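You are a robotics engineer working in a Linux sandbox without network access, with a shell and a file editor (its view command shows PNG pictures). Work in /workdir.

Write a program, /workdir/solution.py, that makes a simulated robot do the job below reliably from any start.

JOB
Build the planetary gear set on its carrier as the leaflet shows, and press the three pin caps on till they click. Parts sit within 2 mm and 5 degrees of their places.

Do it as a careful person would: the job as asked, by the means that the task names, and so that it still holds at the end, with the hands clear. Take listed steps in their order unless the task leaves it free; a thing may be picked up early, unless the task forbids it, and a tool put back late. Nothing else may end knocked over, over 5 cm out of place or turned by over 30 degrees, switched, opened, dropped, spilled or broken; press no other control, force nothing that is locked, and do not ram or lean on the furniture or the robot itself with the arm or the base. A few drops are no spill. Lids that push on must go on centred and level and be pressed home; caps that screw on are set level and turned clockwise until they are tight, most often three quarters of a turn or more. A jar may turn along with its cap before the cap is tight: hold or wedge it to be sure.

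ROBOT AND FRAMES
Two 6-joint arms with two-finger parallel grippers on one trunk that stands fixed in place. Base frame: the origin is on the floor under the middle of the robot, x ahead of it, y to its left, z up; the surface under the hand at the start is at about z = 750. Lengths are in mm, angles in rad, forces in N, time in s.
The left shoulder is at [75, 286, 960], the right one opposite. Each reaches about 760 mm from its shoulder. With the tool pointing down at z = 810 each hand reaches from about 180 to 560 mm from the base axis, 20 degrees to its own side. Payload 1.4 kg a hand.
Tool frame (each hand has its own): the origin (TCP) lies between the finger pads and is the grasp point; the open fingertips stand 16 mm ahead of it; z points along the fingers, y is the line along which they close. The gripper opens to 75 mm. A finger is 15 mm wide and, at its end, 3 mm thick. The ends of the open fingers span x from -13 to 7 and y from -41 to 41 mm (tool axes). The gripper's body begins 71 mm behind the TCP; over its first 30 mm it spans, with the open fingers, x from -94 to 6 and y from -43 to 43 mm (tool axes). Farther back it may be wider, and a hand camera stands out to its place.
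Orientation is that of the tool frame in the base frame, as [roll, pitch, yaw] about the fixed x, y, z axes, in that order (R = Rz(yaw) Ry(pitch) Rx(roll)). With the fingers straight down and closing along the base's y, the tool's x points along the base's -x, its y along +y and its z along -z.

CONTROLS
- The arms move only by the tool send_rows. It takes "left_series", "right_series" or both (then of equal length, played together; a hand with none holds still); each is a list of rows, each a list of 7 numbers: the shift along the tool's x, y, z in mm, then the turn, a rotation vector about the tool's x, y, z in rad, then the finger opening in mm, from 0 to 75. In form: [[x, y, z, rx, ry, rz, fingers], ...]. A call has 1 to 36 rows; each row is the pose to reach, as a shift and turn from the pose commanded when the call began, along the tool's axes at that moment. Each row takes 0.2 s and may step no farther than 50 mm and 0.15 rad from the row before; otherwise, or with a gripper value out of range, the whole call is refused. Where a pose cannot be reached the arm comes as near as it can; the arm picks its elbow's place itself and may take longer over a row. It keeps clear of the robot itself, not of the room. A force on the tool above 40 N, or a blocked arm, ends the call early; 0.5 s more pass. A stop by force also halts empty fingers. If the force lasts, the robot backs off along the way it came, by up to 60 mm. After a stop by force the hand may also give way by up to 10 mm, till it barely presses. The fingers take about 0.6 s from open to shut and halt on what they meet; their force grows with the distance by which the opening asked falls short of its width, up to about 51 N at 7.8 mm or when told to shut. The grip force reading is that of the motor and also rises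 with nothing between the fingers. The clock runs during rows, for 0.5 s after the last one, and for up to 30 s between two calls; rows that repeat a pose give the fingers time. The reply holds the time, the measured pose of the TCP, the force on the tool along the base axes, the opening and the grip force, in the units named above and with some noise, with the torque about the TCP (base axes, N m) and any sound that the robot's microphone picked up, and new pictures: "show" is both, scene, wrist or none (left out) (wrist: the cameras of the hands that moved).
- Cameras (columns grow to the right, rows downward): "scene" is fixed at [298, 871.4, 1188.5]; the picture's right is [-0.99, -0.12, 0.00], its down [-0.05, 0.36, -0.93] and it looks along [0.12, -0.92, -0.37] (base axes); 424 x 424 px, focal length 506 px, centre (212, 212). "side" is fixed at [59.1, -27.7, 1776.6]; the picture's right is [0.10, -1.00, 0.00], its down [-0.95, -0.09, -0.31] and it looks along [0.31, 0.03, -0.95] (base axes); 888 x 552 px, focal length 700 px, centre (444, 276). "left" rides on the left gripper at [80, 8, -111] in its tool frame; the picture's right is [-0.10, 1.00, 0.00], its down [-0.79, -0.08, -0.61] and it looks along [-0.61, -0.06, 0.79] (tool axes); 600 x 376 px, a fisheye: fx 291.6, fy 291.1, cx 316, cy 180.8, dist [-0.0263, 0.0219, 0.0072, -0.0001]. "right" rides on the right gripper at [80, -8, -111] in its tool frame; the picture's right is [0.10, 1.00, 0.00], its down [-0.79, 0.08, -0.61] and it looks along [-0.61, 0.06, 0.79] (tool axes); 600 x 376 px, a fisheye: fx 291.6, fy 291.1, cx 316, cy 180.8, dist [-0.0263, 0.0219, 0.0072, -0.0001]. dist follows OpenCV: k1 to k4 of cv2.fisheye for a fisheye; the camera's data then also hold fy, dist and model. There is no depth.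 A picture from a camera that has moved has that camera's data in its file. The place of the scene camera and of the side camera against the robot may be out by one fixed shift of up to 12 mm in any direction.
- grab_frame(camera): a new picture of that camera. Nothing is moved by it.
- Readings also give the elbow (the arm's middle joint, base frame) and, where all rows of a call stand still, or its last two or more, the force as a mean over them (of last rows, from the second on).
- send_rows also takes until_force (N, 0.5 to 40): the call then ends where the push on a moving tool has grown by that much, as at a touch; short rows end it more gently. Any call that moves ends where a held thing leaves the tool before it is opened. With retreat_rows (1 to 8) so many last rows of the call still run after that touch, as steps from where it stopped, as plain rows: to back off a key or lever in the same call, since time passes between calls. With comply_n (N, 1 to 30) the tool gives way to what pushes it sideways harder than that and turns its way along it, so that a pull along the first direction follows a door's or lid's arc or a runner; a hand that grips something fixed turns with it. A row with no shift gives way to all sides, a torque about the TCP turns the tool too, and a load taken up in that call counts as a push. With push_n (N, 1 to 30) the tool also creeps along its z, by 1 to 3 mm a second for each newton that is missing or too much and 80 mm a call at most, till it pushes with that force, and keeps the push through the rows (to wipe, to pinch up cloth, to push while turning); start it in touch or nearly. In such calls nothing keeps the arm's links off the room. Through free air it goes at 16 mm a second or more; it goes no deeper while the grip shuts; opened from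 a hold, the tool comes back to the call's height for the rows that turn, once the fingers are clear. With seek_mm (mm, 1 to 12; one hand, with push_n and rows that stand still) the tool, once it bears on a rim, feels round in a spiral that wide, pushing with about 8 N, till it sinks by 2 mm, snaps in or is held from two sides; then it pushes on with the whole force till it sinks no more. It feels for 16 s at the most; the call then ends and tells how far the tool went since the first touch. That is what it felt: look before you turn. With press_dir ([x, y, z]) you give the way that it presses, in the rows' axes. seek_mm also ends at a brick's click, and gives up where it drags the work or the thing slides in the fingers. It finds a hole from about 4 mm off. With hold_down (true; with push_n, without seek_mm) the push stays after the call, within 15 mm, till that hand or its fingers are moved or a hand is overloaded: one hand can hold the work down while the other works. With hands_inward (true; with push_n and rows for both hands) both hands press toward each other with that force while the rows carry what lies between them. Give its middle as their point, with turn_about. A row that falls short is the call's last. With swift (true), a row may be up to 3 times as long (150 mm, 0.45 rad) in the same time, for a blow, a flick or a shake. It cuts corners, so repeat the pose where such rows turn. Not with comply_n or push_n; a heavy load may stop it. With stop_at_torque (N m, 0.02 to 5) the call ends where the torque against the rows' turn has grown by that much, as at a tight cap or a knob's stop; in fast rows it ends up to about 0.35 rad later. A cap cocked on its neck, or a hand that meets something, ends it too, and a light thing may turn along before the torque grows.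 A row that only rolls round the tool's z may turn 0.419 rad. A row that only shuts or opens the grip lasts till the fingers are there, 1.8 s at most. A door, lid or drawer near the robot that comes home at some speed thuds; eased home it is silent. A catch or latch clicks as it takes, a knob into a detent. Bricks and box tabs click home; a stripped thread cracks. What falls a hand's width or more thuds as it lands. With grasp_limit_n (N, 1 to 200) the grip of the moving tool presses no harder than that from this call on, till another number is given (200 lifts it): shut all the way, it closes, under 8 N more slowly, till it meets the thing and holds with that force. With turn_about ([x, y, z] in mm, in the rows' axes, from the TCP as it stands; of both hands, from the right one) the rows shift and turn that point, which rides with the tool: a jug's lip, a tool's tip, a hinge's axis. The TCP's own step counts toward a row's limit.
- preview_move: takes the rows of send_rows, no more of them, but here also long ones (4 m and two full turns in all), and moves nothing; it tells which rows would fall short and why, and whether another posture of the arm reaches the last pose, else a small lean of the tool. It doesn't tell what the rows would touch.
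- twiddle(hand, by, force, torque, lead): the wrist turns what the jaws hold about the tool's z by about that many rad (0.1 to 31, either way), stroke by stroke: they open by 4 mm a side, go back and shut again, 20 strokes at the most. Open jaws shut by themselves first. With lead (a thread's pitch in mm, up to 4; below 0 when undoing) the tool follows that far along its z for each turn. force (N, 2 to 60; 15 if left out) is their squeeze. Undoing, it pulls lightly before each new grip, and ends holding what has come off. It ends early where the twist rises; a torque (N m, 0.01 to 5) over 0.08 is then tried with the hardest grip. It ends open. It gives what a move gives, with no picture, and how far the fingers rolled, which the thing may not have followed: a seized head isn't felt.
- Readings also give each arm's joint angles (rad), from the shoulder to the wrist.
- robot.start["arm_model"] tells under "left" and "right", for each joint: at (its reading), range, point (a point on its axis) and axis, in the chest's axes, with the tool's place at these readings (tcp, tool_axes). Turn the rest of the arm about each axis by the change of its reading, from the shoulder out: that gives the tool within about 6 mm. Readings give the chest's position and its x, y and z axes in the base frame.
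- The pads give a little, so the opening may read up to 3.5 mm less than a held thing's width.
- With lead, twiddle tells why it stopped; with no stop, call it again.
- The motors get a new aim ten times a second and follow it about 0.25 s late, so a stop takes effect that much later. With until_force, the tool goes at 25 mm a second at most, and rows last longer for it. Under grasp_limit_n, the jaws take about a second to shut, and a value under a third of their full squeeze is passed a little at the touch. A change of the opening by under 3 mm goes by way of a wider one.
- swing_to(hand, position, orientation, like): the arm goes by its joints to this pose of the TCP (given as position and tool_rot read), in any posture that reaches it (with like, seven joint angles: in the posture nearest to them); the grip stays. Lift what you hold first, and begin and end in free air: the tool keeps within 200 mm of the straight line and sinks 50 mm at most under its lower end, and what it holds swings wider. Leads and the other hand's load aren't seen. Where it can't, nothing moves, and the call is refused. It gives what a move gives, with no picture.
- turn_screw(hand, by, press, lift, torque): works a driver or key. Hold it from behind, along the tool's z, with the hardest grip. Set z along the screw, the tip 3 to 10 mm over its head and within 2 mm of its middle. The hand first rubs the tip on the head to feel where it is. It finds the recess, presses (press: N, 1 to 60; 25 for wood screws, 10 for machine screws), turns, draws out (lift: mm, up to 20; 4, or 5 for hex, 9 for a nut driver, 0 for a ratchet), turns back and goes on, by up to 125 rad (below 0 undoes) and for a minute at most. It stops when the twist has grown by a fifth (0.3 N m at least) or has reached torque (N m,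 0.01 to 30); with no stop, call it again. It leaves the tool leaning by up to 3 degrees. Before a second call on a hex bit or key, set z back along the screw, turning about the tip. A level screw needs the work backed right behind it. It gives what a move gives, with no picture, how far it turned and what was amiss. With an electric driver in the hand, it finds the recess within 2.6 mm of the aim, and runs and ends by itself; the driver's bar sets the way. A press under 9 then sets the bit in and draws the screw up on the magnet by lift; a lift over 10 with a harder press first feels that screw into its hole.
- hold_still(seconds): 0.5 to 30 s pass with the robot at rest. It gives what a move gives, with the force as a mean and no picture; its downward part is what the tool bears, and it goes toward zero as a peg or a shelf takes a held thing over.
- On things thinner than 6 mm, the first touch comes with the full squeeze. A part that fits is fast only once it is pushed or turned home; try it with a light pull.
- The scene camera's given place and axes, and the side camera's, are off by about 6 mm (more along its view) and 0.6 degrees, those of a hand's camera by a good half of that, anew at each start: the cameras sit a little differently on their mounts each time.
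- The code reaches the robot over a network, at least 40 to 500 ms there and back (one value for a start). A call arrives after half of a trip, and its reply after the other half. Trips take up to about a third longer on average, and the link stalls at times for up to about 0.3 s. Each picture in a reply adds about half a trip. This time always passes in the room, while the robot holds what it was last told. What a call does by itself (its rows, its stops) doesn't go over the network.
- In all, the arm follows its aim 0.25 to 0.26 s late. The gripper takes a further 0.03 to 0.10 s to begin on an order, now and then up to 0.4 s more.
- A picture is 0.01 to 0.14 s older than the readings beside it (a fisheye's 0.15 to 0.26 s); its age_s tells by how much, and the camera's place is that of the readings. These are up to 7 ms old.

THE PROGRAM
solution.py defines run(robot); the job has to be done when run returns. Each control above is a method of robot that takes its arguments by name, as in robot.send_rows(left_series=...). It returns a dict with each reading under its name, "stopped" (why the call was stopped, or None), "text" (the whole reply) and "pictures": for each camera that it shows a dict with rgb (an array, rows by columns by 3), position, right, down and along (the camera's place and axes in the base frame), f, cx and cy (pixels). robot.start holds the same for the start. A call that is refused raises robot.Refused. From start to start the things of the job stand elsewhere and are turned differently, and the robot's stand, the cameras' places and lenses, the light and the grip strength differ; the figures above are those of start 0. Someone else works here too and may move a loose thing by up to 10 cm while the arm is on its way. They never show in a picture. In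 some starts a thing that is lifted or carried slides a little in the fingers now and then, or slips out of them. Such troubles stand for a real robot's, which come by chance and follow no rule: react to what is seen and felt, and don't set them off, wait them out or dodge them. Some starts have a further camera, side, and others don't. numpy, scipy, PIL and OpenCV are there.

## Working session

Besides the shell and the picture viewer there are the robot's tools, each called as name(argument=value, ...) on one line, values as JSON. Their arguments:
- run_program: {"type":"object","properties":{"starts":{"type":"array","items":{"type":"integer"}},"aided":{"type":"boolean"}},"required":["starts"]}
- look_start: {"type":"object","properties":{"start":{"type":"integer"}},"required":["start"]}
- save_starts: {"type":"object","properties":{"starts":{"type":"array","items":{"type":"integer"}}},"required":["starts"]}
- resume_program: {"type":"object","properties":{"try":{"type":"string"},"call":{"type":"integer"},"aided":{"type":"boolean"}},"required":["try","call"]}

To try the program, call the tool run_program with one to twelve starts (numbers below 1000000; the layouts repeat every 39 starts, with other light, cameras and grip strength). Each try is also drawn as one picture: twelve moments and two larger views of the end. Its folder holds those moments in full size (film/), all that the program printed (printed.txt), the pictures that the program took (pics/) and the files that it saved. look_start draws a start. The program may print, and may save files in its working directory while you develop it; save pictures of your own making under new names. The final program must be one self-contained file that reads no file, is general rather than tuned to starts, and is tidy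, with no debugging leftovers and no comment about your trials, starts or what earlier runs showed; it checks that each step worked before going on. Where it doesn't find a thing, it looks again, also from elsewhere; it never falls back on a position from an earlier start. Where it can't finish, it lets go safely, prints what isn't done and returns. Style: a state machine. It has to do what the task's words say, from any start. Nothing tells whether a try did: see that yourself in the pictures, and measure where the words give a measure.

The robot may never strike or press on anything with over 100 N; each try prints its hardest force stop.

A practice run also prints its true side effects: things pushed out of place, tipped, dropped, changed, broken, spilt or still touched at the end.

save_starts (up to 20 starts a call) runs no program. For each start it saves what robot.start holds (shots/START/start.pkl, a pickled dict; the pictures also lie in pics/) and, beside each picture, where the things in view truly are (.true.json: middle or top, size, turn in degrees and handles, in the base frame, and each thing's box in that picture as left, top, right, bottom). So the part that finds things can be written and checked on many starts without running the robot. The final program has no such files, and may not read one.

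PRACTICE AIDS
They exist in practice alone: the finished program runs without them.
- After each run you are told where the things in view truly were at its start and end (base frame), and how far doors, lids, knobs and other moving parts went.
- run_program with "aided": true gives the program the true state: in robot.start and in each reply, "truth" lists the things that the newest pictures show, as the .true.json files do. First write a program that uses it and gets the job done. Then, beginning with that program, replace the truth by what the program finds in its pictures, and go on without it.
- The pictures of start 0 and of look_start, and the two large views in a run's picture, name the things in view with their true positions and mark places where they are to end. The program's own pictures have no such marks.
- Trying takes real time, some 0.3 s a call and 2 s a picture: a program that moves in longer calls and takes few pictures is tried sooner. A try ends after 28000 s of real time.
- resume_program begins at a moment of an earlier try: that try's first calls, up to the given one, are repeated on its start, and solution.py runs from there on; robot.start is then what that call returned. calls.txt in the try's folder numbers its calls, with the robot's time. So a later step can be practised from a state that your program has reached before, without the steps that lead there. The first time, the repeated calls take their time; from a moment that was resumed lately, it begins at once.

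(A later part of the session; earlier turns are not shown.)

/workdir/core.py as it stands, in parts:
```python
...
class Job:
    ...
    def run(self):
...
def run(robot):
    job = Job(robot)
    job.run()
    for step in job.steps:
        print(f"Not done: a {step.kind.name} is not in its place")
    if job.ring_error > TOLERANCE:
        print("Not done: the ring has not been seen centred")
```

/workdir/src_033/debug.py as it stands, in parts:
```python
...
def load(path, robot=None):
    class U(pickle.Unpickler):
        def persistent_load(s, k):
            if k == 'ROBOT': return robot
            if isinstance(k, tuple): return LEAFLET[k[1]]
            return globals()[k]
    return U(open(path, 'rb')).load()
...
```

run_program(starts=[400,401,402,403,404,405,406,407,408,409,410,411])

```text
start 400: the program ran to its end; ended at 1721 s after 720 calls; force stops 0; side effects: none; picture: runs/033_start400/film.png
truly, at the start (base frame, mm): pinion washer middle [477.0, -1.0, 751.0], turned -97.0 degrees; needle bearing middle [504.0, 301.0, 760.0], turned -79.0 degrees; planet pinion middle [247.0, -34.0, 760.0], turned 84.0 degrees; pinion washer middle [373.0, -15.0, 762.0], turned -91.0 degrees; needle bearing middle [280.0, -188.0, 760.0], turned 27.0 degrees; planet pinion middle [249.0, -130.0, 760.0], turned -160.0 degrees; pinion washer middle [508.0, -73.0, 751.0], turned -127.0 degrees; needle bearing middle [457.0, -52.0, 760.0], turned 178.0 degrees; planet pinion middle [524.0, 66.0, 760.0], turned -70.0 degrees; sun pinion middle [587.0, 164.0, 773.0], turned 157.0 degrees; ring gear middle [394.0, 400.0, 759.0], turned -4.0 degrees; carrier spider middle [263.0, 58.0, 758.0], turned 28.0 degrees; pin cap middle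 [580.0, 253.0, 755.0], turned -175.0 degrees; pin cap middle [300.0, 209.0, 755.0], turned -25.0 degrees; pin cap middle [457.0, -135.0, 755.0], turned -125.0 degrees; red plug middle [310.0, -312.0, 758.0], turned 0.0 degrees
truly, at the end (base frame, mm): pinion washer middle [474.0, 182.0, 781.0], turned 13.0 degrees; needle bearing middle [445.0, 132.0, 792.0], turned -107.0 degrees; planet pinion middle [474.0, 181.0, 792.0], turned 156.0 degrees; pinion washer middle [445.0, 132.0, 781.0], turned -50.0 degrees; needle bearing middle [474.0, 181.0, 792.0], turned 100.0 degrees; planet pinion middle [416.0, 181.0, 792.0], turned -120.0 degrees; pinion washer middle [416.0, 182.0, 781.0], turned -94.0 degrees; needle bearing middle [416.0, 181.0, 792.0], turned -149.0 degrees; planet pinion middle [446.0, 132.0, 792.0], turned -118.0 degrees; sun pinion middle [445.0, 166.0, 805.0], turned 159.0 degrees; ring gear middle [445.0, 165.0, 789.0], turned -8.0 degrees; carrier spider middle [438.0, 169.0, 810.0], turned 150.0 degrees; pin cap middle [445.0, 132.0, 812.0], turned 96.0 degrees; pin cap middle [474.0, 182.0, 812.0], turned 4.0 degrees; pin cap middle [416.0, 182.0, 812.0], turned -77.0 degrees; red plug middle [310.0, -312.0, 758.0], turned 0.0 degrees
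Setback: the fingers did not close on the planet

start 401: the program ran to its end; ended at 1653 s after 632 calls; force stops 0; side effects: none; picture: runs/033_start401/film.png
truly, at the start (base frame, mm): pinion washer middle [431.0, -95.0, 751.0], turned -60.0 degrees; needle bearing middle [453.0, 123.0, 760.0], turned 51.0 degrees; planet pinion middle [501.0, 27.0, 760.0], turned -2.0 degrees; pinion washer middle [406.0, -158.0, 751.0], turned -85.0 degrees; needle bearing middle [255.0, -235.0, 760.0], turned 18.0 degrees; planet pinion middle [471.0, -201.0, 760.0], turned -151.0 degrees; pinion washer middle [306.0, -283.0, 751.0], turned -104.0 degrees; needle bearing middle [588.0, -151.0, 760.0], turned -96.0 degrees; planet pinion middle [387.0, -248.0, 760.0], turned -170.0 degrees; sun pinion middle [298.0, 291.0, 773.0], turned 1.0 degrees; ring gear middle [241.0, 6.0, 759.0], turned 30.0 degrees; carrier spider middle [458.0, 248.0, 758.0], turned -143.0 degrees; pin cap middle [277.0, -169.0, 755.0], turned -154.0 degrees; pin cap middle [231.0, -133.0, 755.0], turned 63.0 degrees; pin cap middle [488.0, -152.0, 755.0], turned -84.0 degrees; planet carrier middle [395.0, 15.0, 786.0], turned -90.0 degrees
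truly, at the end (base frame, mm): pinion washer middle [423.0, 32.0, 781.0], turned -81.0 degrees; needle bearing middle [394.0, -17.0, 792.0], turned 34.0 degrees; planet pinion middle [423.0, 32.0, 792.0], turned 56.0 degrees; pinion washer middle [366.0, 32.0, 781.0], turned -5.0 degrees; needle bearing middle [423.0, 32.0, 792.0], turned -24.0 degrees; planet pinion middle [367.0, 32.0, 792.0], turned 175.0 degrees; needle bearing middle [366.0, 32.0, 792.0], turned -56.0 degrees; planet pinion middle [395.0, -17.0, 792.0], turned -90.0 degrees; sun pinion middle [395.0, 15.0, 805.0], turned -51.0 degrees; ring gear middle [395.0, 15.0, 789.0], turned -15.0 degrees; carrier spider middle [387.0, 19.0, 810.0], turned 150.0 degrees; pin cap middle [423.0, 32.0, 812.0], turned -63.0 degrees; pin cap middle [366.0, 32.0, 812.0], turned 83.0 degrees; pin cap middle [394.0, -18.0, 812.0], turned -14.0 degrees; red plug middle [260.0, -462.0, 758.0], turned 0.0 degrees; yellow plug middle [305.0, -462.0, 758.0], turned 0.0 degrees

start 402: the program ran to its end; ended at 1728 s after 679 calls; force stops 0; side effects: none; picture: runs/033_start402/film.png
truly, at the start (base frame, mm): pinion washer middle [428.0, -91.0, 756.0], turned -90.0 degrees; needle bearing middle [477.0, -158.0, 760.0], turned -23.0 degrees; planet pinion middle [514.0, -106.0, 760.0], turned 28.0 degrees; pinion washer middle [519.0, -213.0, 751.0], turned -111.0 degrees; needle bearing middle [398.0, -40.0, 760.0], turned -52.0 degrees; planet pinion middle [312.0, -48.0, 760.0], turned -80.0 degrees; pinion washer middle [381.0, -227.0, 751.0], turned -105.0 degrees; needle bearing middle [321.0, -187.0, 760.0], turned 124.0 degrees; planet pinion middle [289.0, -136.0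, 760.0], turned -173.0 degrees; sun pinion middle [342.0, 237.0, 773.0], turned 69.0 degrees; ring gear middle [550.0, 180.0, 759.0], turned -20.0 degrees; carrier spider middle [362.0, 107.0, 758.0], turned 149.0 degrees; pin cap middle [720.0, -206.0, 755.0], turned 33.0 degrees; pin cap middle [637.0, -167.0, 755.0], turned 15.0 degrees; pin cap middle [616.0, -246.0, 755.0], turned -11.0 degrees; planet carrier middle [495.0, 15.0, 786.0], turned -90.0 degrees
truly, at the end (base frame, mm): pinion washer middle [524.0, 30.0, 781.0], turned -82.0 degrees; needle bearing middle [493.0, -18.0, 792.0], turned -39.0 degrees; planet pinion middle [493.0, -18.0, 792.0], turned 85.0 degrees; pinion washer middle [467.0, 32.0, 781.0], turned 20.0 degrees; needle bearing middle [524.0, 30.0, 792.0], turned -59.0 degrees; planet pinion middle [524.0, 31.0, 792.0], turned -118.0 degrees; pinion washer middle [494.0, -18.0, 781.0], turned -65.0 degrees; needle bearing middle [467.0, 32.0, 792.0], turned 122.0 degrees; planet pinion middle [467.0, 31.0, 792.0], turned -144.0 degrees; sun pinion middle [495.0, 14.0, 805.0], turned 55.0 degrees; ring gear middle [496.0, 15.0, 789.0], turned -9.0 degrees; carrier spider middle [488.0, 19.0, 810.0], turned 148.0 degrees; pin cap middle [494.0, -18.0, 812.0], turned 124.0 degrees; pin cap middle [467.0, 32.0, 812.0], turned -26.0 degrees; pin cap middle [524.0, 30.0, 812.0], turned 8.0 degrees; red plug middle [360.0, -462.0, 758.0], turned 0.0 degrees

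start 403: the program ran to its end; ended at 1713 s after 678 calls; force stops 0; side effects: none; picture: runs/033_start403/film.png
truly, at the start (base frame, mm): pinion washer middle [375.0, -158.0, 762.0], turned -100.0 degrees; needle bearing middle [323.0, 75.0, 760.0], turned -88.0 degrees; planet pinion middle [437.0, -355.0, 760.0], turned 79.0 degrees; pinion washer middle [440.0, -283.0, 751.0], turned -90.0 degrees; needle bearing middle [336.0, -121.0, 760.0], turned -2.0 degrees; planet pinion middle [252.0, -343.0, 760.0], turned -152.0 degrees; pinion washer middle [264.0, -213.0, 751.0], turned -128.0 degrees; needle bearing middle [499.0, -174.0, 760.0], turned -120.0 degrees; planet pinion middle [564.0, 32.0, 760.0], turned -60.0 degrees; sun pinion middle [267.0, 81.0, 773.0], turned 70.0 degrees; ring gear middle [465.0, 144.0, 759.0], turned 15.0 degrees; carrier spider middle [327.0, 247.0, 758.0], turned 104.0 degrees; pin cap middle [305.0, -256.0, 755.0], turned 57.0 degrees; pin cap middle [444.0, -156.0, 755.0], turned 62.0 degrees; pin cap middle [577.0, -146.0, 755.0], turned 62.0 degrees; planet carrier middle [445.0, -35.0, 786.0], turned -90.0 degrees
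truly, at the end (base frame, mm): pinion washer middle [416.0, -19.0, 781.0], turned -63.0 degrees; needle bearing middle [473.0, -19.0, 792.0], turned -166.0 degrees; planet pinion middle [473.0, -19.0, 792.0], turned 118.0 degrees; pinion washer middle [473.0, -19.0, 781.0], turned -91.0 degrees; needle bearing middle [416.0, -19.0, 792.0], turned 30.0 degrees; planet pinion middle [445.0, -69.0, 792.0], turned -50.0 degrees; pinion washer middle [445.0, -68.0, 781.0], turned -78.0 degrees; needle bearing middle [445.0, -68.0, 792.0], turned -130.0 degrees; planet pinion middle [416.0, -19.0, 792.0], turned -72.0 degrees; sun pinion middle [445.0, -35.0, 805.0], turned 37.0 degrees; ring gear middle [445.0, -35.0, 789.0], turned 36.0 degrees; carrier spider middle [452.0, -31.0, 810.0], turned 30.0 degrees; pin cap middle [473.0, -19.0, 812.0], turned 77.0 degrees; pin cap middle [416.0, -19.0, 812.0], turned 11.0 degrees; pin cap middle [445.0, -68.0, 812.0], turned 131.0 degrees; red plug middle [310.0, -512.0, 758.0], turned 0.0 degrees
Setback: stopped in row 7 (right hand): the held thing left the tool; the commanded pose is now the measured one

start 404: the program ran to its end; ended at 1932 s after 772 calls; force stops 0; side effects: none; picture: runs/033_start404/film.png
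truly, at the start (base frame, mm): pinion washer middle [227.0, 4.0, 751.0], turned -106.0 degrees; needle bearing middle [401.0, 269.0, 760.0], turned -18.0 degrees; planet pinion middle [283.0, -238.0, 760.0], turned 18.0 degrees; pinion washer middle [427.0, -133.0, 751.0], turned -97.0 degrees; needle bearing middle [340.0, -257.0, 760.0], turned -177.0 degrees; planet pinion middle [441.0, -75.0, 760.0], turned -100.0 degrees; pinion washer middle [366.0, -171.0, 751.0], turned -63.0 degrees; needle bearing middle [446.0, 2.0, 760.0], turned -108.0 degrees; planet pinion middle [451.0, -243.0, 760.0], turned 143.0 degrees; sun pinion middle [271.0, 63.0, 773.0], turned 57.0 degrees; ring gear middle [480.0, 367.0, 759.0], turned -88.0 degrees; carrier spider middle [233.0, 386.0, 758.0], turned 150.0 degrees; pin cap middle [278.0, 126.0, 755.0], turned 136.0 degrees; pin cap middle [269.0, -33.0, 755.0], turned 67.0 degrees; pin cap middle [184.0, -31.0, 755.0], turned -172.0 degrees; planet carrier middle [395.0, 115.0, 786.0], turned -90.0 degrees
truly, at the end (base frame, mm): pinion washer middle [367.0, 131.0, 781.0], turned -91.0 degrees; needle bearing middle [395.0, 82.0, 792.0], turned -54.0 degrees; planet pinion middle [396.0, 83.0, 792.0], turned 71.0 degrees; pinion washer middle [423.0, 132.0, 781.0], turned -17.0 degrees; needle bearing middle [367.0, 131.0, 792.0], turned -135.0 degrees; planet pinion middle [423.0, 131.0, 792.0], turned -24.0 degrees; pinion washer middle [395.0, 82.0, 781.0], turned 148.0 degrees; needle bearing middle [423.0, 132.0, 792.0], turned -58.0 degrees; planet pinion middle [367.0, 131.0, 792.0], turned -144.0 degrees; sun pinion middle [395.0, 115.0, 805.0], turned 77.0 degrees; ring gear middle [396.0, 114.0, 789.0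], turned -84.0 degrees; carrier spider middle [402.0, 119.0, 810.0], turned 30.0 degrees; pin cap middle [366.0, 131.0, 812.0], turned 146.0 degrees; pin cap middle [424.0, 132.0, 812.0], turned 136.0 degrees; pin cap middle [395.0, 82.0, 812.0], turned 147.0 degrees; red plug middle [260.0, -362.0, 758.0], turned 0.0 degrees
Setback: stopped in row 6 (left hand): the held thing left the tool; the commanded pose is now the measured one
Setback: the cap is no longer there
Setback: the cap is no longer there
Setback: the cap is no longer there
Setback: the cap is no longer there

start 405: the program ran to its end; ended at 1581 s after 635 calls; force stops 0; side effects: none; picture: runs/033_start405/film.png
truly, at the start (base frame, mm): pinion washer middle [405.0, -2.0, 751.0], turned -116.0 degrees; needle bearing middle [592.0, 86.0, 760.0], turned -171.0 degrees; planet pinion middle [551.0, -1.0, 760.0], turned 164.0 degrees; pinion washer middle [352.0, 40.0, 751.0], turned -121.0 degrees; needle bearing middle [264.0, -107.0, 760.0], turned 7.0 degrees; planet pinion middle [307.0, 99.0, 760.0], turned -170.0 degrees; pinion washer middle [416.0, -58.0, 751.0], turned -100.0 degrees; needle bearing middle [441.0, -103.0, 760.0], turned 134.0 degrees; planet pinion middle [255.0, 28.0, 760.0], turned -145.0 degrees; sun pinion middle [362.0, 219.0, 773.0], turned -144.0 degrees; ring gear middle [528.0, 340.0, 759.0], turned -20.0 degrees; carrier spider middle [299.0, 329.0, 758.0], turned 153.0 degrees; pin cap middle [234.0, 150.0, 755.0], turned -3.0 degrees; pin cap middle [322.0, -6.0, 755.0], turned -138.0 degrees; pin cap middle [617.0, -163.0, 755.0], turned 101.0 degrees; red plug middle [310.0, -362.0, 758.0], turned 0.0 degrees
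truly, at the end (base frame, mm): pinion washer middle [417.0, 132.0, 781.0], turned -115.0 degrees; needle bearing middle [417.0, 132.0, 792.0], turned 157.0 degrees; planet pinion middle [417.0, 131.0, 792.0], turned 145.0 degrees; pinion washer middle [474.0, 131.0, 781.0], turned -79.0 degrees; needle bearing middle [445.0, 82.0, 792.0], turned 14.0 degrees; planet pinion middle [473.0, 131.0, 792.0], turned -119.0 degrees; pinion washer middle [445.0, 82.0, 781.0], turned -104.0 degrees; needle bearing middle [473.0, 131.0, 792.0], turned 170.0 degrees; planet pinion middle [445.0, 83.0, 792.0], turned -169.0 degrees; sun pinion middle [445.0, 115.0, 805.0], turned -145.0 degrees; ring gear middle [445.0, 115.0, 789.0], turned -17.0 degrees; carrier spider middle [438.0, 119.0, 810.0], turned 150.0 degrees; pin cap middle [416.0, 132.0, 812.0], turned -93.0 degrees; pin cap middle [474.0, 131.0, 812.0], turned -69.0 degrees; pin cap middle [445.0, 82.0, 812.0], turned -179.0 degrees; red plug middle [310.0, -362.0, 758.0], turned 0.0 degrees
Setback: the bearing is no longer there

start 406: the program ran to its end; ended at 1480 s after 610 calls; force stops 0; side effects: none; picture: runs/033_start406/film.png
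truly, at the start (base frame, mm): pinion washer middle [497.0, -71.0, 751.0], turned -112.0 degrees; needle bearing middle [248.0, 142.0, 760.0], turned -56.0 degrees; planet pinion middle [510.0, 199.0, 760.0], turned 14.0 degrees; pinion washer middle [320.0, -79.0, 751.0], turned -66.0 degrees; needle bearing middle [289.0, -27.0, 760.0], turned -25.0 degrees; planet pinion middle [409.0, 169.0, 760.0], turned 22.0 degrees; pinion washer middle [321.0, -185.0, 751.0], turned -102.0 degrees; needle bearing middle [471.0, -184.0, 760.0], turned -87.0 degrees; planet pinion middle [414.0, -325.0, 760.0], turned -16.0 degrees; sun pinion middle [303.0, 172.0, 773.0], turned -167.0 degrees; ring gear middle [399.0, 288.0, 759.0], turned -10.0 degrees; carrier spider middle [263.0, 319.0, 758.0], turned 48.0 degrees; pin cap middle [502.0, -127.0, 755.0], turned -55.0 degrees; pin cap middle [431.0, -97.0, 755.0], turned 44.0 degrees; pin cap middle [348.0, 1.0, 755.0], turned 164.0 degrees; planet carrier middle [445.0, 65.0, 786.0], turned -90.0 degrees
truly, at the end (base frame, mm): pinion washer middle [445.0, 32.0, 781.0], turned -85.0 degrees; planet pinion middle [446.0, 32.0, 792.0], turned -68.0 degrees; pinion washer middle [417.0, 82.0, 781.0], turned -38.0 degrees; needle bearing middle [445.0, 32.0, 792.0], turned -62.0 degrees; planet pinion middle [473.0, 82.0, 792.0], turned 54.0 degrees; pinion washer middle [474.0, 82.0, 781.0], turned -28.0 degrees; needle bearing middle [416.0, 81.0, 792.0], turned -73.0 degrees; planet pinion middle [417.0, 81.0, 792.0], turned 125.0 degrees; sun pinion middle [445.0, 65.0, 805.0], turned 153.0 degrees; ring gear middle [445.0, 65.0, 789.0], turned -82.0 degrees; carrier spider middle [445.0, 57.0, 810.0], turned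 -90.0 degrees; pin cap middle [445.0, 32.0, 812.0], turned 15.0 degrees; pin cap middle [416.0, 82.0, 812.0], turned 65.0 degrees; pin cap middle [474.0, 82.0, 812.0], turned -126.0 degrees; red plug middle [310.0, -412.0, 758.0], turned 0.0 degrees; yellow plug middle [355.0, -412.0, 758.0], turned 0.0 degrees

start 407: the program ran to its end; ended at 1615 s after 650 calls; force stops 0; side effects: none; picture: runs/033_start407/film.png
truly, at the start (base frame, mm): pinion washer middle [510.0, -165.0, 751.0], turned -128.0 degrees; needle bearing middle [428.0, -208.0, 760.0], turned 62.0 degrees; planet pinion middle [574.0, 8.0, 760.0], turned -87.0 degrees; pinion washer middle [506.0, -82.0, 751.0], turned -110.0 degrees; needle bearing middle [333.0, -224.0, 760.0], turned 167.0 degrees; planet pinion middle [291.0, -22.0, 760.0], turned -82.0 degrees; pinion washer middle [456.0, -136.0, 751.0], turned -52.0 degrees; needle bearing middle [419.0, -383.0, 760.0], turned 15.0 degrees; planet pinion middle [541.0, -223.0, 760.0], turned 23.0 degrees; sun pinion middle [290.0, -82.0, 773.0], turned -157.0 degrees; ring gear middle [315.0, 161.0, 759.0], turned 104.0 degrees; carrier spider middle [326.0, 304.0, 758.0], turned 78.0 degrees; pin cap middle [258.0, -160.0, 755.0], turned 129.0 degrees; pin cap middle [382.0, -327.0, 755.0], turned -142.0 degrees; pin cap middle [443.0, -248.0, 755.0], turned -108.0 degrees; planet carrier middle [445.0, 15.0, 786.0], turned -90.0 degrees
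truly, at the end (base frame, mm): pinion washer middle [416.0, 32.0, 781.0], turned -47.0 degrees; needle bearing middle [473.0, 32.0, 792.0], turned 95.0 degrees; planet pinion middle [445.0, -17.0, 792.0], turned -37.0 degrees; pinion washer middle [445.0, -18.0, 781.0], turned -72.0 degrees; needle bearing middle [416.0, 32.0, 792.0], turned -161.0 degrees; planet pinion middle [473.0, 32.0, 792.0], turned -9.0 degrees; pinion washer middle [473.0, 32.0, 781.0], turned -37.0 degrees; needle bearing middle [445.0, -18.0, 792.0], turned 108.0 degrees; planet pinion middle [417.0, 32.0, 792.0], turned -13.0 degrees; sun pinion middle [445.0, 15.0, 805.0], turned -136.0 degrees; ring gear middle [445.0, 16.0, 789.0], turned 159.0 degrees; carrier spider middle [438.0, 19.0, 810.0], turned 150.0 degrees; pin cap middle [473.0, 31.0, 812.0], turned -142.0 degrees; pin cap middle [416.0, 32.0, 812.0], turned -161.0 degrees; pin cap middle [445.0, -18.0, 812.0], turned -29.0 degrees; red plug middle [310.0, -462.0, 758.0], turned 0.0 degrees
Setback: stopped in row 11 (left hand): the held thing left the tool; the commanded pose is now the measured one

start 408: the program ran to its end; ended at 1686 s after 652 calls; force stops 0; side effects: none; picture: runs/033_start408/film.png
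truly, at the start (base frame, mm): pinion washer middle [369.0, -63.0, 751.0], turned -89.0 degrees; needle bearing middle [520.0, 160.0, 760.0], turned 162.0 degrees; planet pinion middle [211.0, -179.0, 760.0], turned 10.0 degrees; pinion washer middle [407.0, -123.0, 751.0], turned -122.0 degrees; needle bearing middle [382.0, 239.0, 760.0], turned 83.0 degrees; planet pinion middle [394.0, -200.0, 760.0], turned 48.0 degrees; pinion washer middle [414.0, -43.0, 751.0], turned -77.0 degrees; needle bearing middle [256.0, 84.0, 760.0], turned -101.0 degrees; planet pinion middle [331.0, -190.0, 760.0], turned -168.0 degrees; sun pinion middle [236.0, 341.0, 773.0], turned -56.0 degrees; ring gear middle [483.0, 323.0, 759.0], turned -117.0 degrees; carrier spider middle [337.0, 313.0, 758.0], turned -75.0 degrees; pin cap middle [270.0, 1.0, 755.0], turned 107.0 degrees; pin cap middle [296.0, 83.0, 755.0], turned 104.0 degrees; pin cap middle [505.0, 64.0, 755.0], turned 85.0 degrees; planet carrier middle [395.0, 115.0, 786.0], turned -90.0 degrees
truly, at the end (base frame, mm): pinion washer middle [366.0, 132.0, 781.0], turned -63.0 degrees; needle bearing middle [395.0, 83.0, 792.0], turned 152.0 degrees; planet pinion middle [424.0, 131.0, 792.0], turned 22.0 degrees; pinion washer middle [423.0, 133.0, 781.0], turned -85.0 degrees; needle bearing middle [423.0, 132.0, 792.0], turned 79.0 degrees; planet pinion middle [394.0, 83.0, 792.0], turned 118.0 degrees; pinion washer middle [395.0, 83.0, 781.0], turned -79.0 degrees; needle bearing middle [366.0, 131.0, 792.0], turned -78.0 degrees; planet pinion middle [366.0, 131.0, 792.0], turned -133.0 degrees; sun pinion middle [395.0, 116.0, 805.0], turned -87.0 degrees; ring gear middle [395.0, 116.0, 789.0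], turned 176.0 degrees; carrier spider middle [395.0, 107.0, 810.0], turned -89.0 degrees; pin cap middle [366.0, 132.0, 812.0], turned 137.0 degrees; pin cap middle [395.0, 82.0, 812.0], turned 84.0 degrees; pin cap middle [423.0, 132.0, 812.0], turned 136.0 degrees; red plug middle [260.0, -362.0, 758.0], turned 0.0 degrees
Setback: stopped in row 13 (left hand): the held thing left the tool; the commanded pose is now the measured one

start 409: the program ran to its end; ended at 1715 s after 677 calls; force stops 0; side effects: none; picture: runs/033_start409/film.png
truly, at the start (base frame, mm): pinion washer middle [210.0, -50.0, 751.0], turned -107.0 degrees; needle bearing middle [488.0, -14.0, 760.0], turned -46.0 degrees; planet pinion middle [525.0, -152.0, 760.0], turned -78.0 degrees; pinion washer middle [376.0, -106.0, 751.0], turned -85.0 degrees; needle bearing middle [263.0, 5.0, 760.0], turned -74.0 degrees; planet pinion middle [490.0, -374.0, 760.0], turned 107.0 degrees; pinion washer middle [241.0, -130.0, 751.0], turned -92.0 degrees; needle bearing middle [403.0, -203.0, 760.0], turned -75.0 degrees; planet pinion middle [494.0, -227.0, 760.0], turned 102.0 degrees; sun pinion middle [499.0, 96.0, 773.0], turned 162.0 degrees; ring gear middle [435.0, 253.0, 759.0], turned 174.0 degrees; carrier spider middle [289.0, 292.0, 758.0], turned 81.0 degrees; pin cap middle [439.0, -160.0, 755.0], turned 65.0 degrees; pin cap middle [267.0, -210.0, 755.0], turned -140.0 degrees; pin cap middle [506.0, 37.0, 755.0], turned -164.0 degrees; planet carrier middle [395.0, 15.0, 786.0], turned -90.0 degrees
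truly, at the end (base frame, mm): pinion washer middle [366.0, 32.0, 781.0], turned 21.0 degrees; needle bearing middle [394.0, -18.0, 792.0], turned -15.0 degrees; planet pinion middle [424.0, 30.0, 792.0], turned -63.0 degrees; pinion washer middle [423.0, 32.0, 781.0], turned -81.0 degrees; needle bearing middle [366.0, 31.0, 792.0], turned -55.0 degrees; planet pinion middle [366.0, 31.0, 792.0], turned -125.0 degrees; pinion washer middle [395.0, -18.0, 781.0], turned -84.0 degrees; needle bearing middle [423.0, 31.0, 792.0], turned -57.0 degrees; planet pinion middle [394.0, -17.0, 792.0], turned 176.0 degrees; sun pinion middle [395.0, 15.0, 805.0], turned 164.0 degrees; ring gear middle [395.0, 15.0, 789.0], turned 111.0 degrees; carrier spider middle [402.0, 19.0, 810.0], turned 30.0 degrees; pin cap middle [423.0, 31.0, 812.0], turned 75.0 degrees; pin cap middle [395.0, -18.0, 812.0], turned -100.0 degrees; pin cap middle [366.0, 32.0, 812.0], turned -163.0 degrees; yellow plug middle [305.0, -462.0, 758.0], turned 0.0 degrees
Setback: stopped in row 1 (right hand): the held thing left the tool; the commanded pose is now the measured one
Setback: the planet is no longer there
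Setback: the fingers met something on their way round the planet

start 410: the program ran to its end; ended at 1823 s after 746 calls; force stops 0; side effects: none; picture: runs/033_start410/film.png
truly, at the start (base frame, mm): pinion washer middle [279.0, 76.0, 751.0], turned -107.0 degrees; needle bearing middle [519.0, 5.0, 760.0], turned 6.0 degrees; planet pinion middle [335.0, 180.0, 760.0], turned -174.0 degrees; pinion washer middle [456.0, -94.0, 751.0], turned -56.0 degrees; needle bearing middle [230.0, -61.0, 760.0], turned -50.0 degrees; planet pinion middle [380.0, -258.0, 760.0], turned -100.0 degrees; pinion washer middle [486.0, -35.0, 751.0], turned -97.0 degrees; needle bearing middle [537.0, -74.0, 760.0], turned -102.0 degrees; planet pinion middle [527.0, -282.0, 760.0], turned 42.0 degrees; sun pinion middle [555.0, 149.0, 773.0], turned 48.0 degrees; ring gear middle [481.0, 289.0, 759.0], turned 111.0 degrees; carrier spider middle [345.0, 372.0, 758.0], turned 74.0 degrees; pin cap middle [434.0, -9.0, 755.0], turned 63.0 degrees; pin cap middle [267.0, -196.0, 755.0], turned -40.0 degrees; pin cap middle [488.0, -206.0, 755.0], turned 75.0 degrees; planet carrier middle [445.0, 115.0, 786.0], turned -90.0 degrees
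truly, at the end (base frame, mm): pinion washer middle [473.0, 131.0, 781.0], turned -69.0 degrees; needle bearing middle [473.0, 132.0, 792.0], turned 33.0 degrees; planet pinion middle [473.0, 132.0, 792.0], turned -140.0 degrees; pinion washer middle [416.0, 132.0, 781.0], turned -8.0 degrees; needle bearing middle [416.0, 132.0, 792.0], turned -8.0 degrees; planet pinion middle [416.0, 132.0, 792.0], turned -43.0 degrees; pinion washer middle [445.0, 82.0, 781.0], turned -116.0 degrees; needle bearing middle [445.0, 82.0, 792.0], turned -54.0 degrees; planet pinion middle [445.0, 82.0, 792.0], turned 75.0 degrees; sun pinion middle [445.0, 115.0, 805.0], turned 52.0 degrees; ring gear middle [445.0, 115.0, 789.0], turned 127.0 degrees; carrier spider middle [452.0, 119.0, 810.0], turned 30.0 degrees; pin cap middle [473.0, 132.0, 812.0], turned 123.0 degrees; pin cap middle [416.0, 132.0, 812.0], turned 0.0 degrees; pin cap middle [445.0, 82.0, 812.0], turned 155.0 degrees; red plug middle [310.0, -362.0, 758.0], turned 0.0 degrees
Setback: stopped in row 8 (left hand): the held thing left the tool; the commanded pose is now the measured one

start 411: the program ran to its end; ended at 1841 s after 683 calls; force stops 0; side effects: none; picture: runs/033_start411/film.png
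truly, at the start (base frame, mm): pinion washer middle [459.0, -131.0, 751.0], turned -94.0 degrees; needle bearing middle [311.0, -323.0, 760.0], turned 139.0 degrees; planet pinion middle [455.0, -329.0, 760.0], turned -9.0 degrees; pinion washer middle [382.0, -107.0, 760.0], turned -96.0 degrees; needle bearing middle [519.0, -90.0, 760.0], turned -57.0 degrees; planet pinion middle [347.0, 113.0, 760.0], turned 61.0 degrees; pinion washer middle [282.0, -131.0, 751.0], turned -58.0 degrees; needle bearing middle [472.0, -173.0, 760.0], turned 4.0 degrees; planet pinion middle [624.0, -247.0, 760.0], turned 87.0 degrees; sun pinion middle [282.0, -45.0, 773.0], turned 37.0 degrees; ring gear middle [438.0, 237.0, 759.0], turned 97.0 degrees; carrier spider middle [284.0, 235.0, 758.0], turned 69.0 degrees; pin cap middle [568.0, -146.0, 755.0], turned -19.0 degrees; pin cap middle [490.0, -239.0, 755.0], turned -85.0 degrees; pin cap middle [430.0, -244.0, 755.0], turned -115.0 degrees; planet carrier middle [445.0, 15.0, 786.0], turned -90.0 degrees
truly, at the end (base frame, mm): pinion washer middle [416.0, 32.0, 781.0], turned -142.0 degrees; needle bearing middle [473.0, 32.0, 792.0], turned -156.0 degrees; planet pinion middle [417.0, 31.0, 792.0], turned -38.0 degrees; pinion washer middle [445.0, -17.0, 781.0], turned -154.0 degrees; needle bearing middle [416.0, 32.0, 792.0], turned -49.0 degrees; planet pinion middle [473.0, 32.0, 792.0], turned 108.0 degrees; pinion washer middle [474.0, 31.0, 781.0], turned 20.0 degrees; needle bearing middle [444.0, -18.0, 792.0], turned 1.0 degrees; planet pinion middle [444.0, -17.0, 792.0], turned 153.0 degrees; sun pinion middle [445.0, 15.0, 805.0], turned 86.0 degrees; ring gear middle [444.0, 15.0, 789.0],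 turned 122.0 degrees; carrier spider middle [452.0, 19.0, 810.0], turned 30.0 degrees; pin cap middle [473.0, 31.0, 812.0], turned -9.0 degrees; pin cap middle [444.0, -18.0, 812.0], turned -11.0 degrees; pin cap middle [416.0, 32.0, 812.0], turned -155.0 degrees; red plug middle [310.0, -462.0, 758.0], turned 0.0 degrees
```

```bash
cd /workdir && cmp solution.py solution_033.py && echo same && ls runs | tail -15 && ls runs/033_start401 runs/033_start401/film && wc -l solution.py
```

```text
same
031_start355
031_start360
032_start344
033_start400
033_start401
033_start402
033_start403
033_start404
033_start405
033_start406
033_start407
033_start408
033_start409
033_start410
033_start411
runs/033_start401:
calls.txt
film
film.png
pics
printed.txt
solution.py

runs/033_start401/film:
00_0s.png
01_52s.png
02_94s.png
03_165s.png
04_260s.png
05_411s.png
06_568s.png
07_785s.png
08_971s.png
09_1195s.png
10_1405s.png
11_1653s.png
1896 solution.py
```

View /workdir/runs/033_start401/film.png

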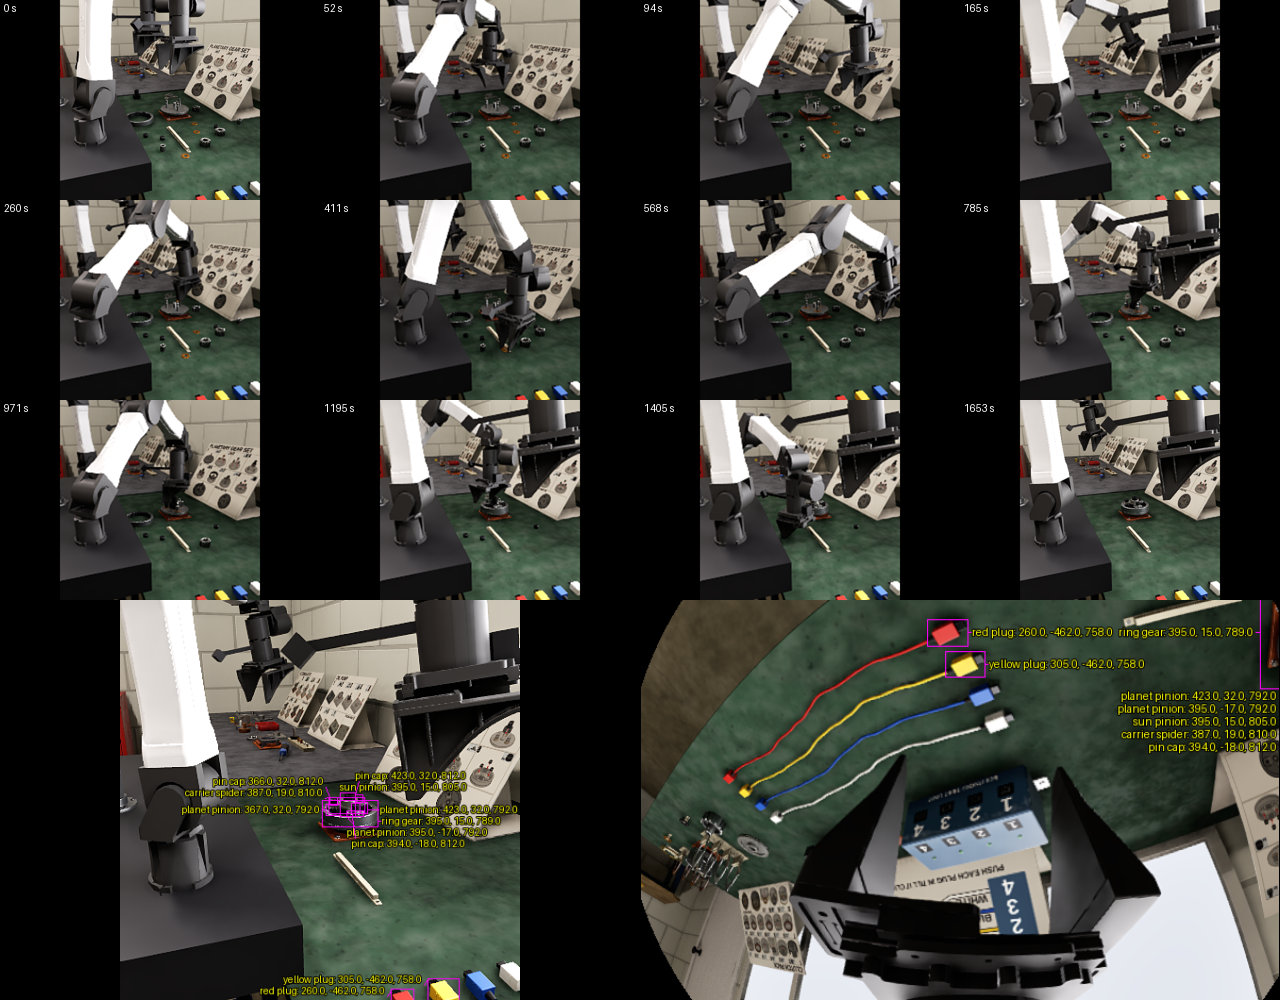

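View /workdir/runs/033_start406/film.png

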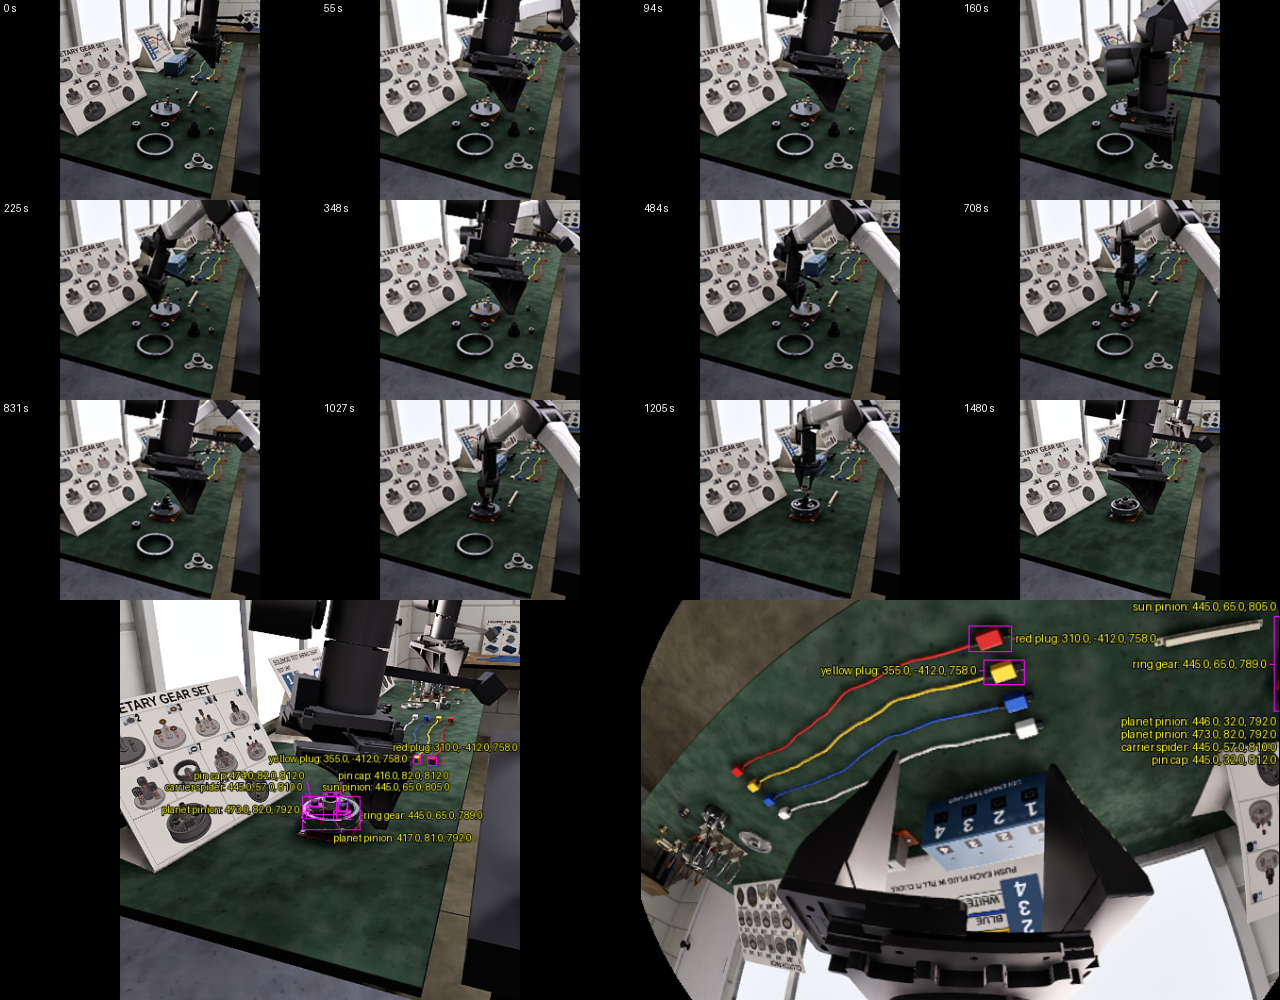

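```bash
cd /workdir && cat runs/033_start401/printed.txt | head -60; echo ------; cat runs/033_start406/printed.txt | head -60; ls runs/033_start401/pics | wc -l; ls runs/033_start401/pics | head -8; head -30 runs/033_start401/calls.txt
```

```text
------
298
000_left.json
000_left.png
000_right.json
000_right.png
000_scene.json
000_scene.png
000_side.json
000_side.png
1 2.7 s send_rows
2 5.5 s send_rows
3 6.5 s send_rows
4 9.3 s send_rows
5 10.3 s send_rows
6 14.1 s send_rows
7 15.1 s send_rows
8 22.0 s send_rows
9 23.0 s send_rows
10 27.9 s send_rows
11 28.9 s send_rows
12 32.2 s send_rows
13 33.2 s send_rows
14 40.0 s send_rows
15 44.0 s send_rows
16 45.0 s send_rows
17 47.4 s send_rows
18 48.4 s send_rows
19 52.0 s send_rows
20 53.0 s send_rows
21 60.0 s send_rows
22 61.0 s send_rows
23 65.9 s send_rows
24 66.9 s send_rows
25 70.3 s send_rows
26 71.3 s send_rows
27 74.5 s send_rows
28 75.5 s send_rows
29 79.3 s send_rows
30 80.3 s send_rows
```

```bash
cd /workdir && sed -n 1,140p solution.py
```

```text
"""Build the planetary gear set on its carrier and press the three pin caps home.

The hand cameras find the parts and, as a by-product, calibrate the arms. Every part
is picked, measured in the fingers, lined up with the carrier in the same picture,
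lowered by touch and checked. Lengths are in mm, angles in rad, forces in N.
"""
from dataclasses import dataclass, field, replace
from itertools import islice, product

import cv2
import numpy as np
from scipy.spatial.transform import Rotation

HANDS = ("left", "right")
TABLE = 750.0
UP = np.array([0.0, 0.0, 1.0])
DEG = np.pi / 180
FULL_OPEN = 75.0
SAFE_HEIGHT = 872.0                         # of the empty tool while it travels
FINGERTIP = np.array([7.0, 0.0, 16.0])      # the fingers' leading corner, tool frame
STAND_FRONT, STAND_TOP = 165.0, 864.0       # the slab that the arms stand on, with a margin
EASY_ELBOW, STRAIGHTEST_ELBOW = 0.9, 0.55   # a stretched arm is hard to steer


# ---------------------------------------------------------------- rigid motions

def frame(axes=np.eye(3), at=(0, 0, 0)):
    pose = np.eye(4)
    pose[:3, :3], pose[:3, 3] = axes, at
    return pose


def spin(vector):
    return cv2.Rodrigues(np.asarray(vector, float))[0]


def upright(at, yaw=0.0):
    return frame(spin(yaw * UP), at)


def inverse(pose):
    return frame(pose[:3, :3].T, -pose[:3, :3].T @ pose[:3, 3])


def carry(pose, points):
    return np.asarray(points, float) @ pose[:3, :3].T + pose[:3, 3]


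def nudged(pose, change):
    """The pose shifted by change[:3] and turned on the spot by change[3:], in outer axes."""
    return frame(spin(change[3:]) @ pose[:3, :3], pose[:3, 3] + change[:3])


def shifted(pose, offset):
    return frame(pose[:3, :3], pose[:3, 3] + offset)


def raised(pose, height):
    return shifted(pose, height * UP)


def change_to(goal, pose):
    """The change that nudges pose onto goal."""
    turn = Rotation.from_matrix(goal[:3, :3] @ pose[:3, :3].T).as_rotvec()
    return np.r_[goal[:3, 3] - pose[:3, 3], turn]


def stride(goal, pose, pace):
    """How many rows it takes from a pose to goal."""
    change = change_to(goal, pose)
    return max(length(change[:3]) / pace, length(change[3:]) / 0.1)


def straight(start, goal, pace):
    """The rows' poses from start to goal."""
    count = int(stride(goal, start, pace)) + 1
    return [nudged(start, change_to(goal, start) * k / count) for k in range(1, count + 1)]


def lever(offsets):
    """How points at these offsets from a pose's origin move with a change of the pose."""
    offsets = np.atleast_2d(offsets)
    turning = np.cross(np.eye(3), offsets[:, None]).transpose(0, 2, 1)
    return np.concatenate([np.broadcast_to(np.eye(3), turning.shape), turning], 2)


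def tool_axes(heading, lean):
    """Fingers down and closing level, their tips leaning towards the heading."""
    return spin(heading * UP) @ spin([0, -lean, 0]) @ np.diag([-1.0, 1, -1])


def yaw_of(pose):
    return np.arctan2(pose[1, 0] - pose[0, 1], pose[0, 0] + pose[1, 1])


def turn_from_upright(axis):
    return unit(np.cross(UP, axis)) * np.arccos(np.clip(axis[2], -1, 1))


def wrapped(angle, period=2 * np.pi):
    return (angle + period / 2) % period - period / 2


def polar(radius, angle, z=0.0):
    return np.stack(np.broadcast_arrays(radius * np.cos(angle), radius * np.sin(angle), z), -1)


def length(vectors):
    return np.sqrt(np.einsum("...i,...i", vectors, vectors))


def unit(vectors):
    return vectors / (length(vectors)[..., None] + 1e-12)


class Chain:
    """An arm's kinematics as its motors read them."""
    JOINTS = [0, 1, 3, 4, 5, 6]

    def __init__(self, start, hand):
        model = start["arm_model"][hand]
        chest = np.round(start["chest position"], -1)
        self.axes = unit(np.array(model["axis"], float)[self.JOINTS])
        self.points = np.array(model["point"])[self.JOINTS] + chest
        self.home = np.array(model["at"])[self.JOINTS]
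        self.limits = np.array(model["range"])[self.JOINTS]
        axes = Rotation.from_matrix(np.array(model["tool_axes"]).T).as_matrix()
        self.tool = frame(axes, model["tcp"] + chest)
        self.base = self.points[0]

    def forward(self, angles):
        """The tool's pose and the matrix of its changes with the joint angles."""
        pose, axes, points = np.eye(4), [], []
        for axis, point, turn in zip(self.axes, self.points, angles - self.home):
            axes.append(pose[:3, :3] @ axis)
            points.append(carry(pose, point))
            turned = spin(axis * turn)
            pose = pose @ frame(turned, point - turned @ point)
        pose = pose @ self.tool
        return pose, np.vstack([np.cross(axes, pose[:3, 3] - points).T, np.transpose(axes)])
```

```bash
cd /workdir && for s in 401 406; do echo $s; ls runs/033_start$s/pics | grep png | tr '\n' ' '; echo; done; cat runs/033_start401/pics/$(ls runs/033_start401/pics | grep json | sed -n 30p)
```

```text
401
000_left.png 000_right.png 000_scene.png 000_side.png 004_left.png 006_left.png 009_left.png 012_left.png 015_left.png 017_left.png 022_right.png 025_right.png 028_right.png 031_right.png 034_right.png 036_right.png 039_right.png 042_right.png 044_right.png 047_right.png 050_right.png 052_right.png 055_right.png 058_right.png 060_right.png 063_right.png 067_left.png 069_left.png 072_left.png 074_left.png 077_left.png 079_left.png 082_left.png 084_left.png 087_left.png 089_left.png 092_left.png 094_left.png 098_right.png 100_right.png 103_right.png 112_right.png 116_right.png 120_right.png 140_right.png 142_right.png 145_right.png 147_right.png 154_right.png 159_right.png 162_right.png 179_right.png 181_right.png 184_right.png 186_right.png 191_right.png 196_right.png 200_right.png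 217_right.png 219_right.png 221_right.png 228_right.png 232_right.png 236_right.png 250_right.png 252_right.png 254_right.png 264_right.png 267_right.png 270_right.png 272_right.png 286_right.png 290_left.png 292_left.png 299_left.png 302_left.png 305_left.png 308_left.png 323_left.png 325_left.png 327_left.png 335_left.png 340_left.png 345_left.png 359_left.png 361_left.png 363_left.png 371_left.png 374_left.png 376_left.png 380_left.png 400_left.png 403_right.png 405_right.png 413_right.png 417_right.png 420_right.png 438_right.png 440_right.png 442_right.png 450_right.png 454_right.png 457_right.png 476_right.png 480_left.png 482_left.png 491_left.png 494_left.png 497_left.png 500_left.png 514_left.png 517_left.png 519_left.png 521_left.png 523_left.png 531_left.png 535_left.png 540_left.png 553_left.png 555_left.png 557_left.png 566_left.png 569_left.png 574_left.png 587_left.png 589_left.png 591_left.png 601_left.png 603_left.png 608_left.png 622_left.png 625_right.png 627_right.png 637_right.png 639_right.png 644_right.png 656_right.png 658_right.png 660_right.png 665_left.png 672_left.png 674_left.png 676_left.png 678_left.png 680_left.png 682_left.png 684_left.png 692_right.png 695_right.png 
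406
000_left.png 000_right.png 000_scene.png 000_side.png 004_left.png 006_left.png 009_left.png 012_left.png 015_left.png 017_left.png 021_right.png 024_right.png 027_right.png 030_right.png 033_right.png 035_right.png 038_right.png 040_right.png 043_right.png 046_right.png 048_right.png 051_right.png 054_right.png 056_right.png 059_right.png 061_right.png 065_left.png 068_left.png 070_left.png 073_left.png 075_left.png 078_left.png 080_left.png 083_left.png 085_left.png 088_left.png 090_left.png 093_left.png 096_left.png 098_left.png 101_left.png 109_left.png 114_left.png 118_left.png 137_left.png 139_left.png 141_left.png 144_left.png 151_left.png 155_left.png 159_left.png 176_left.png 179_right.png 182_right.png 184_right.png 192_right.png 196_right.png 199_right.png 215_right.png 218_left.png 221_left.png 228_left.png 231_left.png 234_left.png 237_left.png 251_left.png 254_right.png 256_right.png 264_right.png 268_right.png 272_right.png 288_right.png 291_left.png 293_left.png 300_left.png 304_left.png 307_left.png 322_left.png 324_left.png 326_left.png 335_left.png 339_left.png 343_left.png 356_left.png 358_left.png 360_left.png 369_left.png 373_left.png 376_left.png 396_left.png 399_right.png 402_right.png 409_right.png 414_right.png 418_right.png 437_right.png 442_left.png 444_left.png 451_left.png 455_left.png 460_left.png 481_left.png 483_left.png 485_left.png 492_left.png 497_left.png 500_left.png 512_left.png 516_left.png 530_left.png 532_left.png 534_left.png 536_left.png 538_left.png 544_left.png 549_left.png 554_left.png 566_left.png 568_left.png 570_left.png 579_left.png 581_left.png 586_left.png 598_left.png 600_left.png 602_left.png 612_left.png 614_left.png 619_left.png 632_left.png 635_right.png 637_right.png 647_right.png 649_right.png 653_right.png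 667_right.png 669_right.png 671_right.png 
{"position": [154.4, 53.3, 998.9], "right": [0.0647, 0.9965, -0.0515], "down": [0.7864, -0.0192, 0.6174], "along": [0.6143, -0.0804, -0.785], "f": 291.6, "cx": 316.0, "cy": 180.8, "fy": 291.1, "dist": [-0.0263, 0.0219, 0.0072, -0.0001], "model": "fisheye", "age_s": 0.168}
```

```bash
cd /workdir && cat > /tmp/chk.py <<'E'
import json, numpy as np, cv2
def crop(run, name, P, half=60):
    d=json.load(open(f'runs/{run}/pics/{name}.json')); im=cv2.imread(f'runs/{run}/pics/{name}.png')
    R=np.array([d['right'],d['down'],d['along']]); q=R@(np.array(P)-d['position'])
    uv,_=cv2.fisheye.projectPoints(q.reshape(1,1,3),np.zeros(3),np.zeros(3),np.array([[d['f'],0,d['cx']],[0,d['fy'],d['cy']],[0,0,1]]),np.array(d['dist']))
    u,v=uv.ravel(); half=int(d['f']*75/np.linalg.norm(q))
    c=cv2.getRectSubPix(im,(2*half,2*half),(float(u),float(v))); c=cv2.resize(c,(400,400),interpolation=cv2.INTER_CUBIC)
    cv2.putText(c,run[-3:]+' '+name,(5,18),0,0.6,(0,255,255),2); return c
a=[crop('033_start401',n,[395,15,785]) for n in ['217_right','323_left','359_left']]
b=[crop('033_start406',n,[445,65,785]) for n in ['215_right','322_left','356_left']]
cv2.imwrite('/workdir/check_033.png',np.vstack([np.hstack(a),np.hstack(b)]))
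E
python3 /tmp/chk.py
```

```text
(no output)
```

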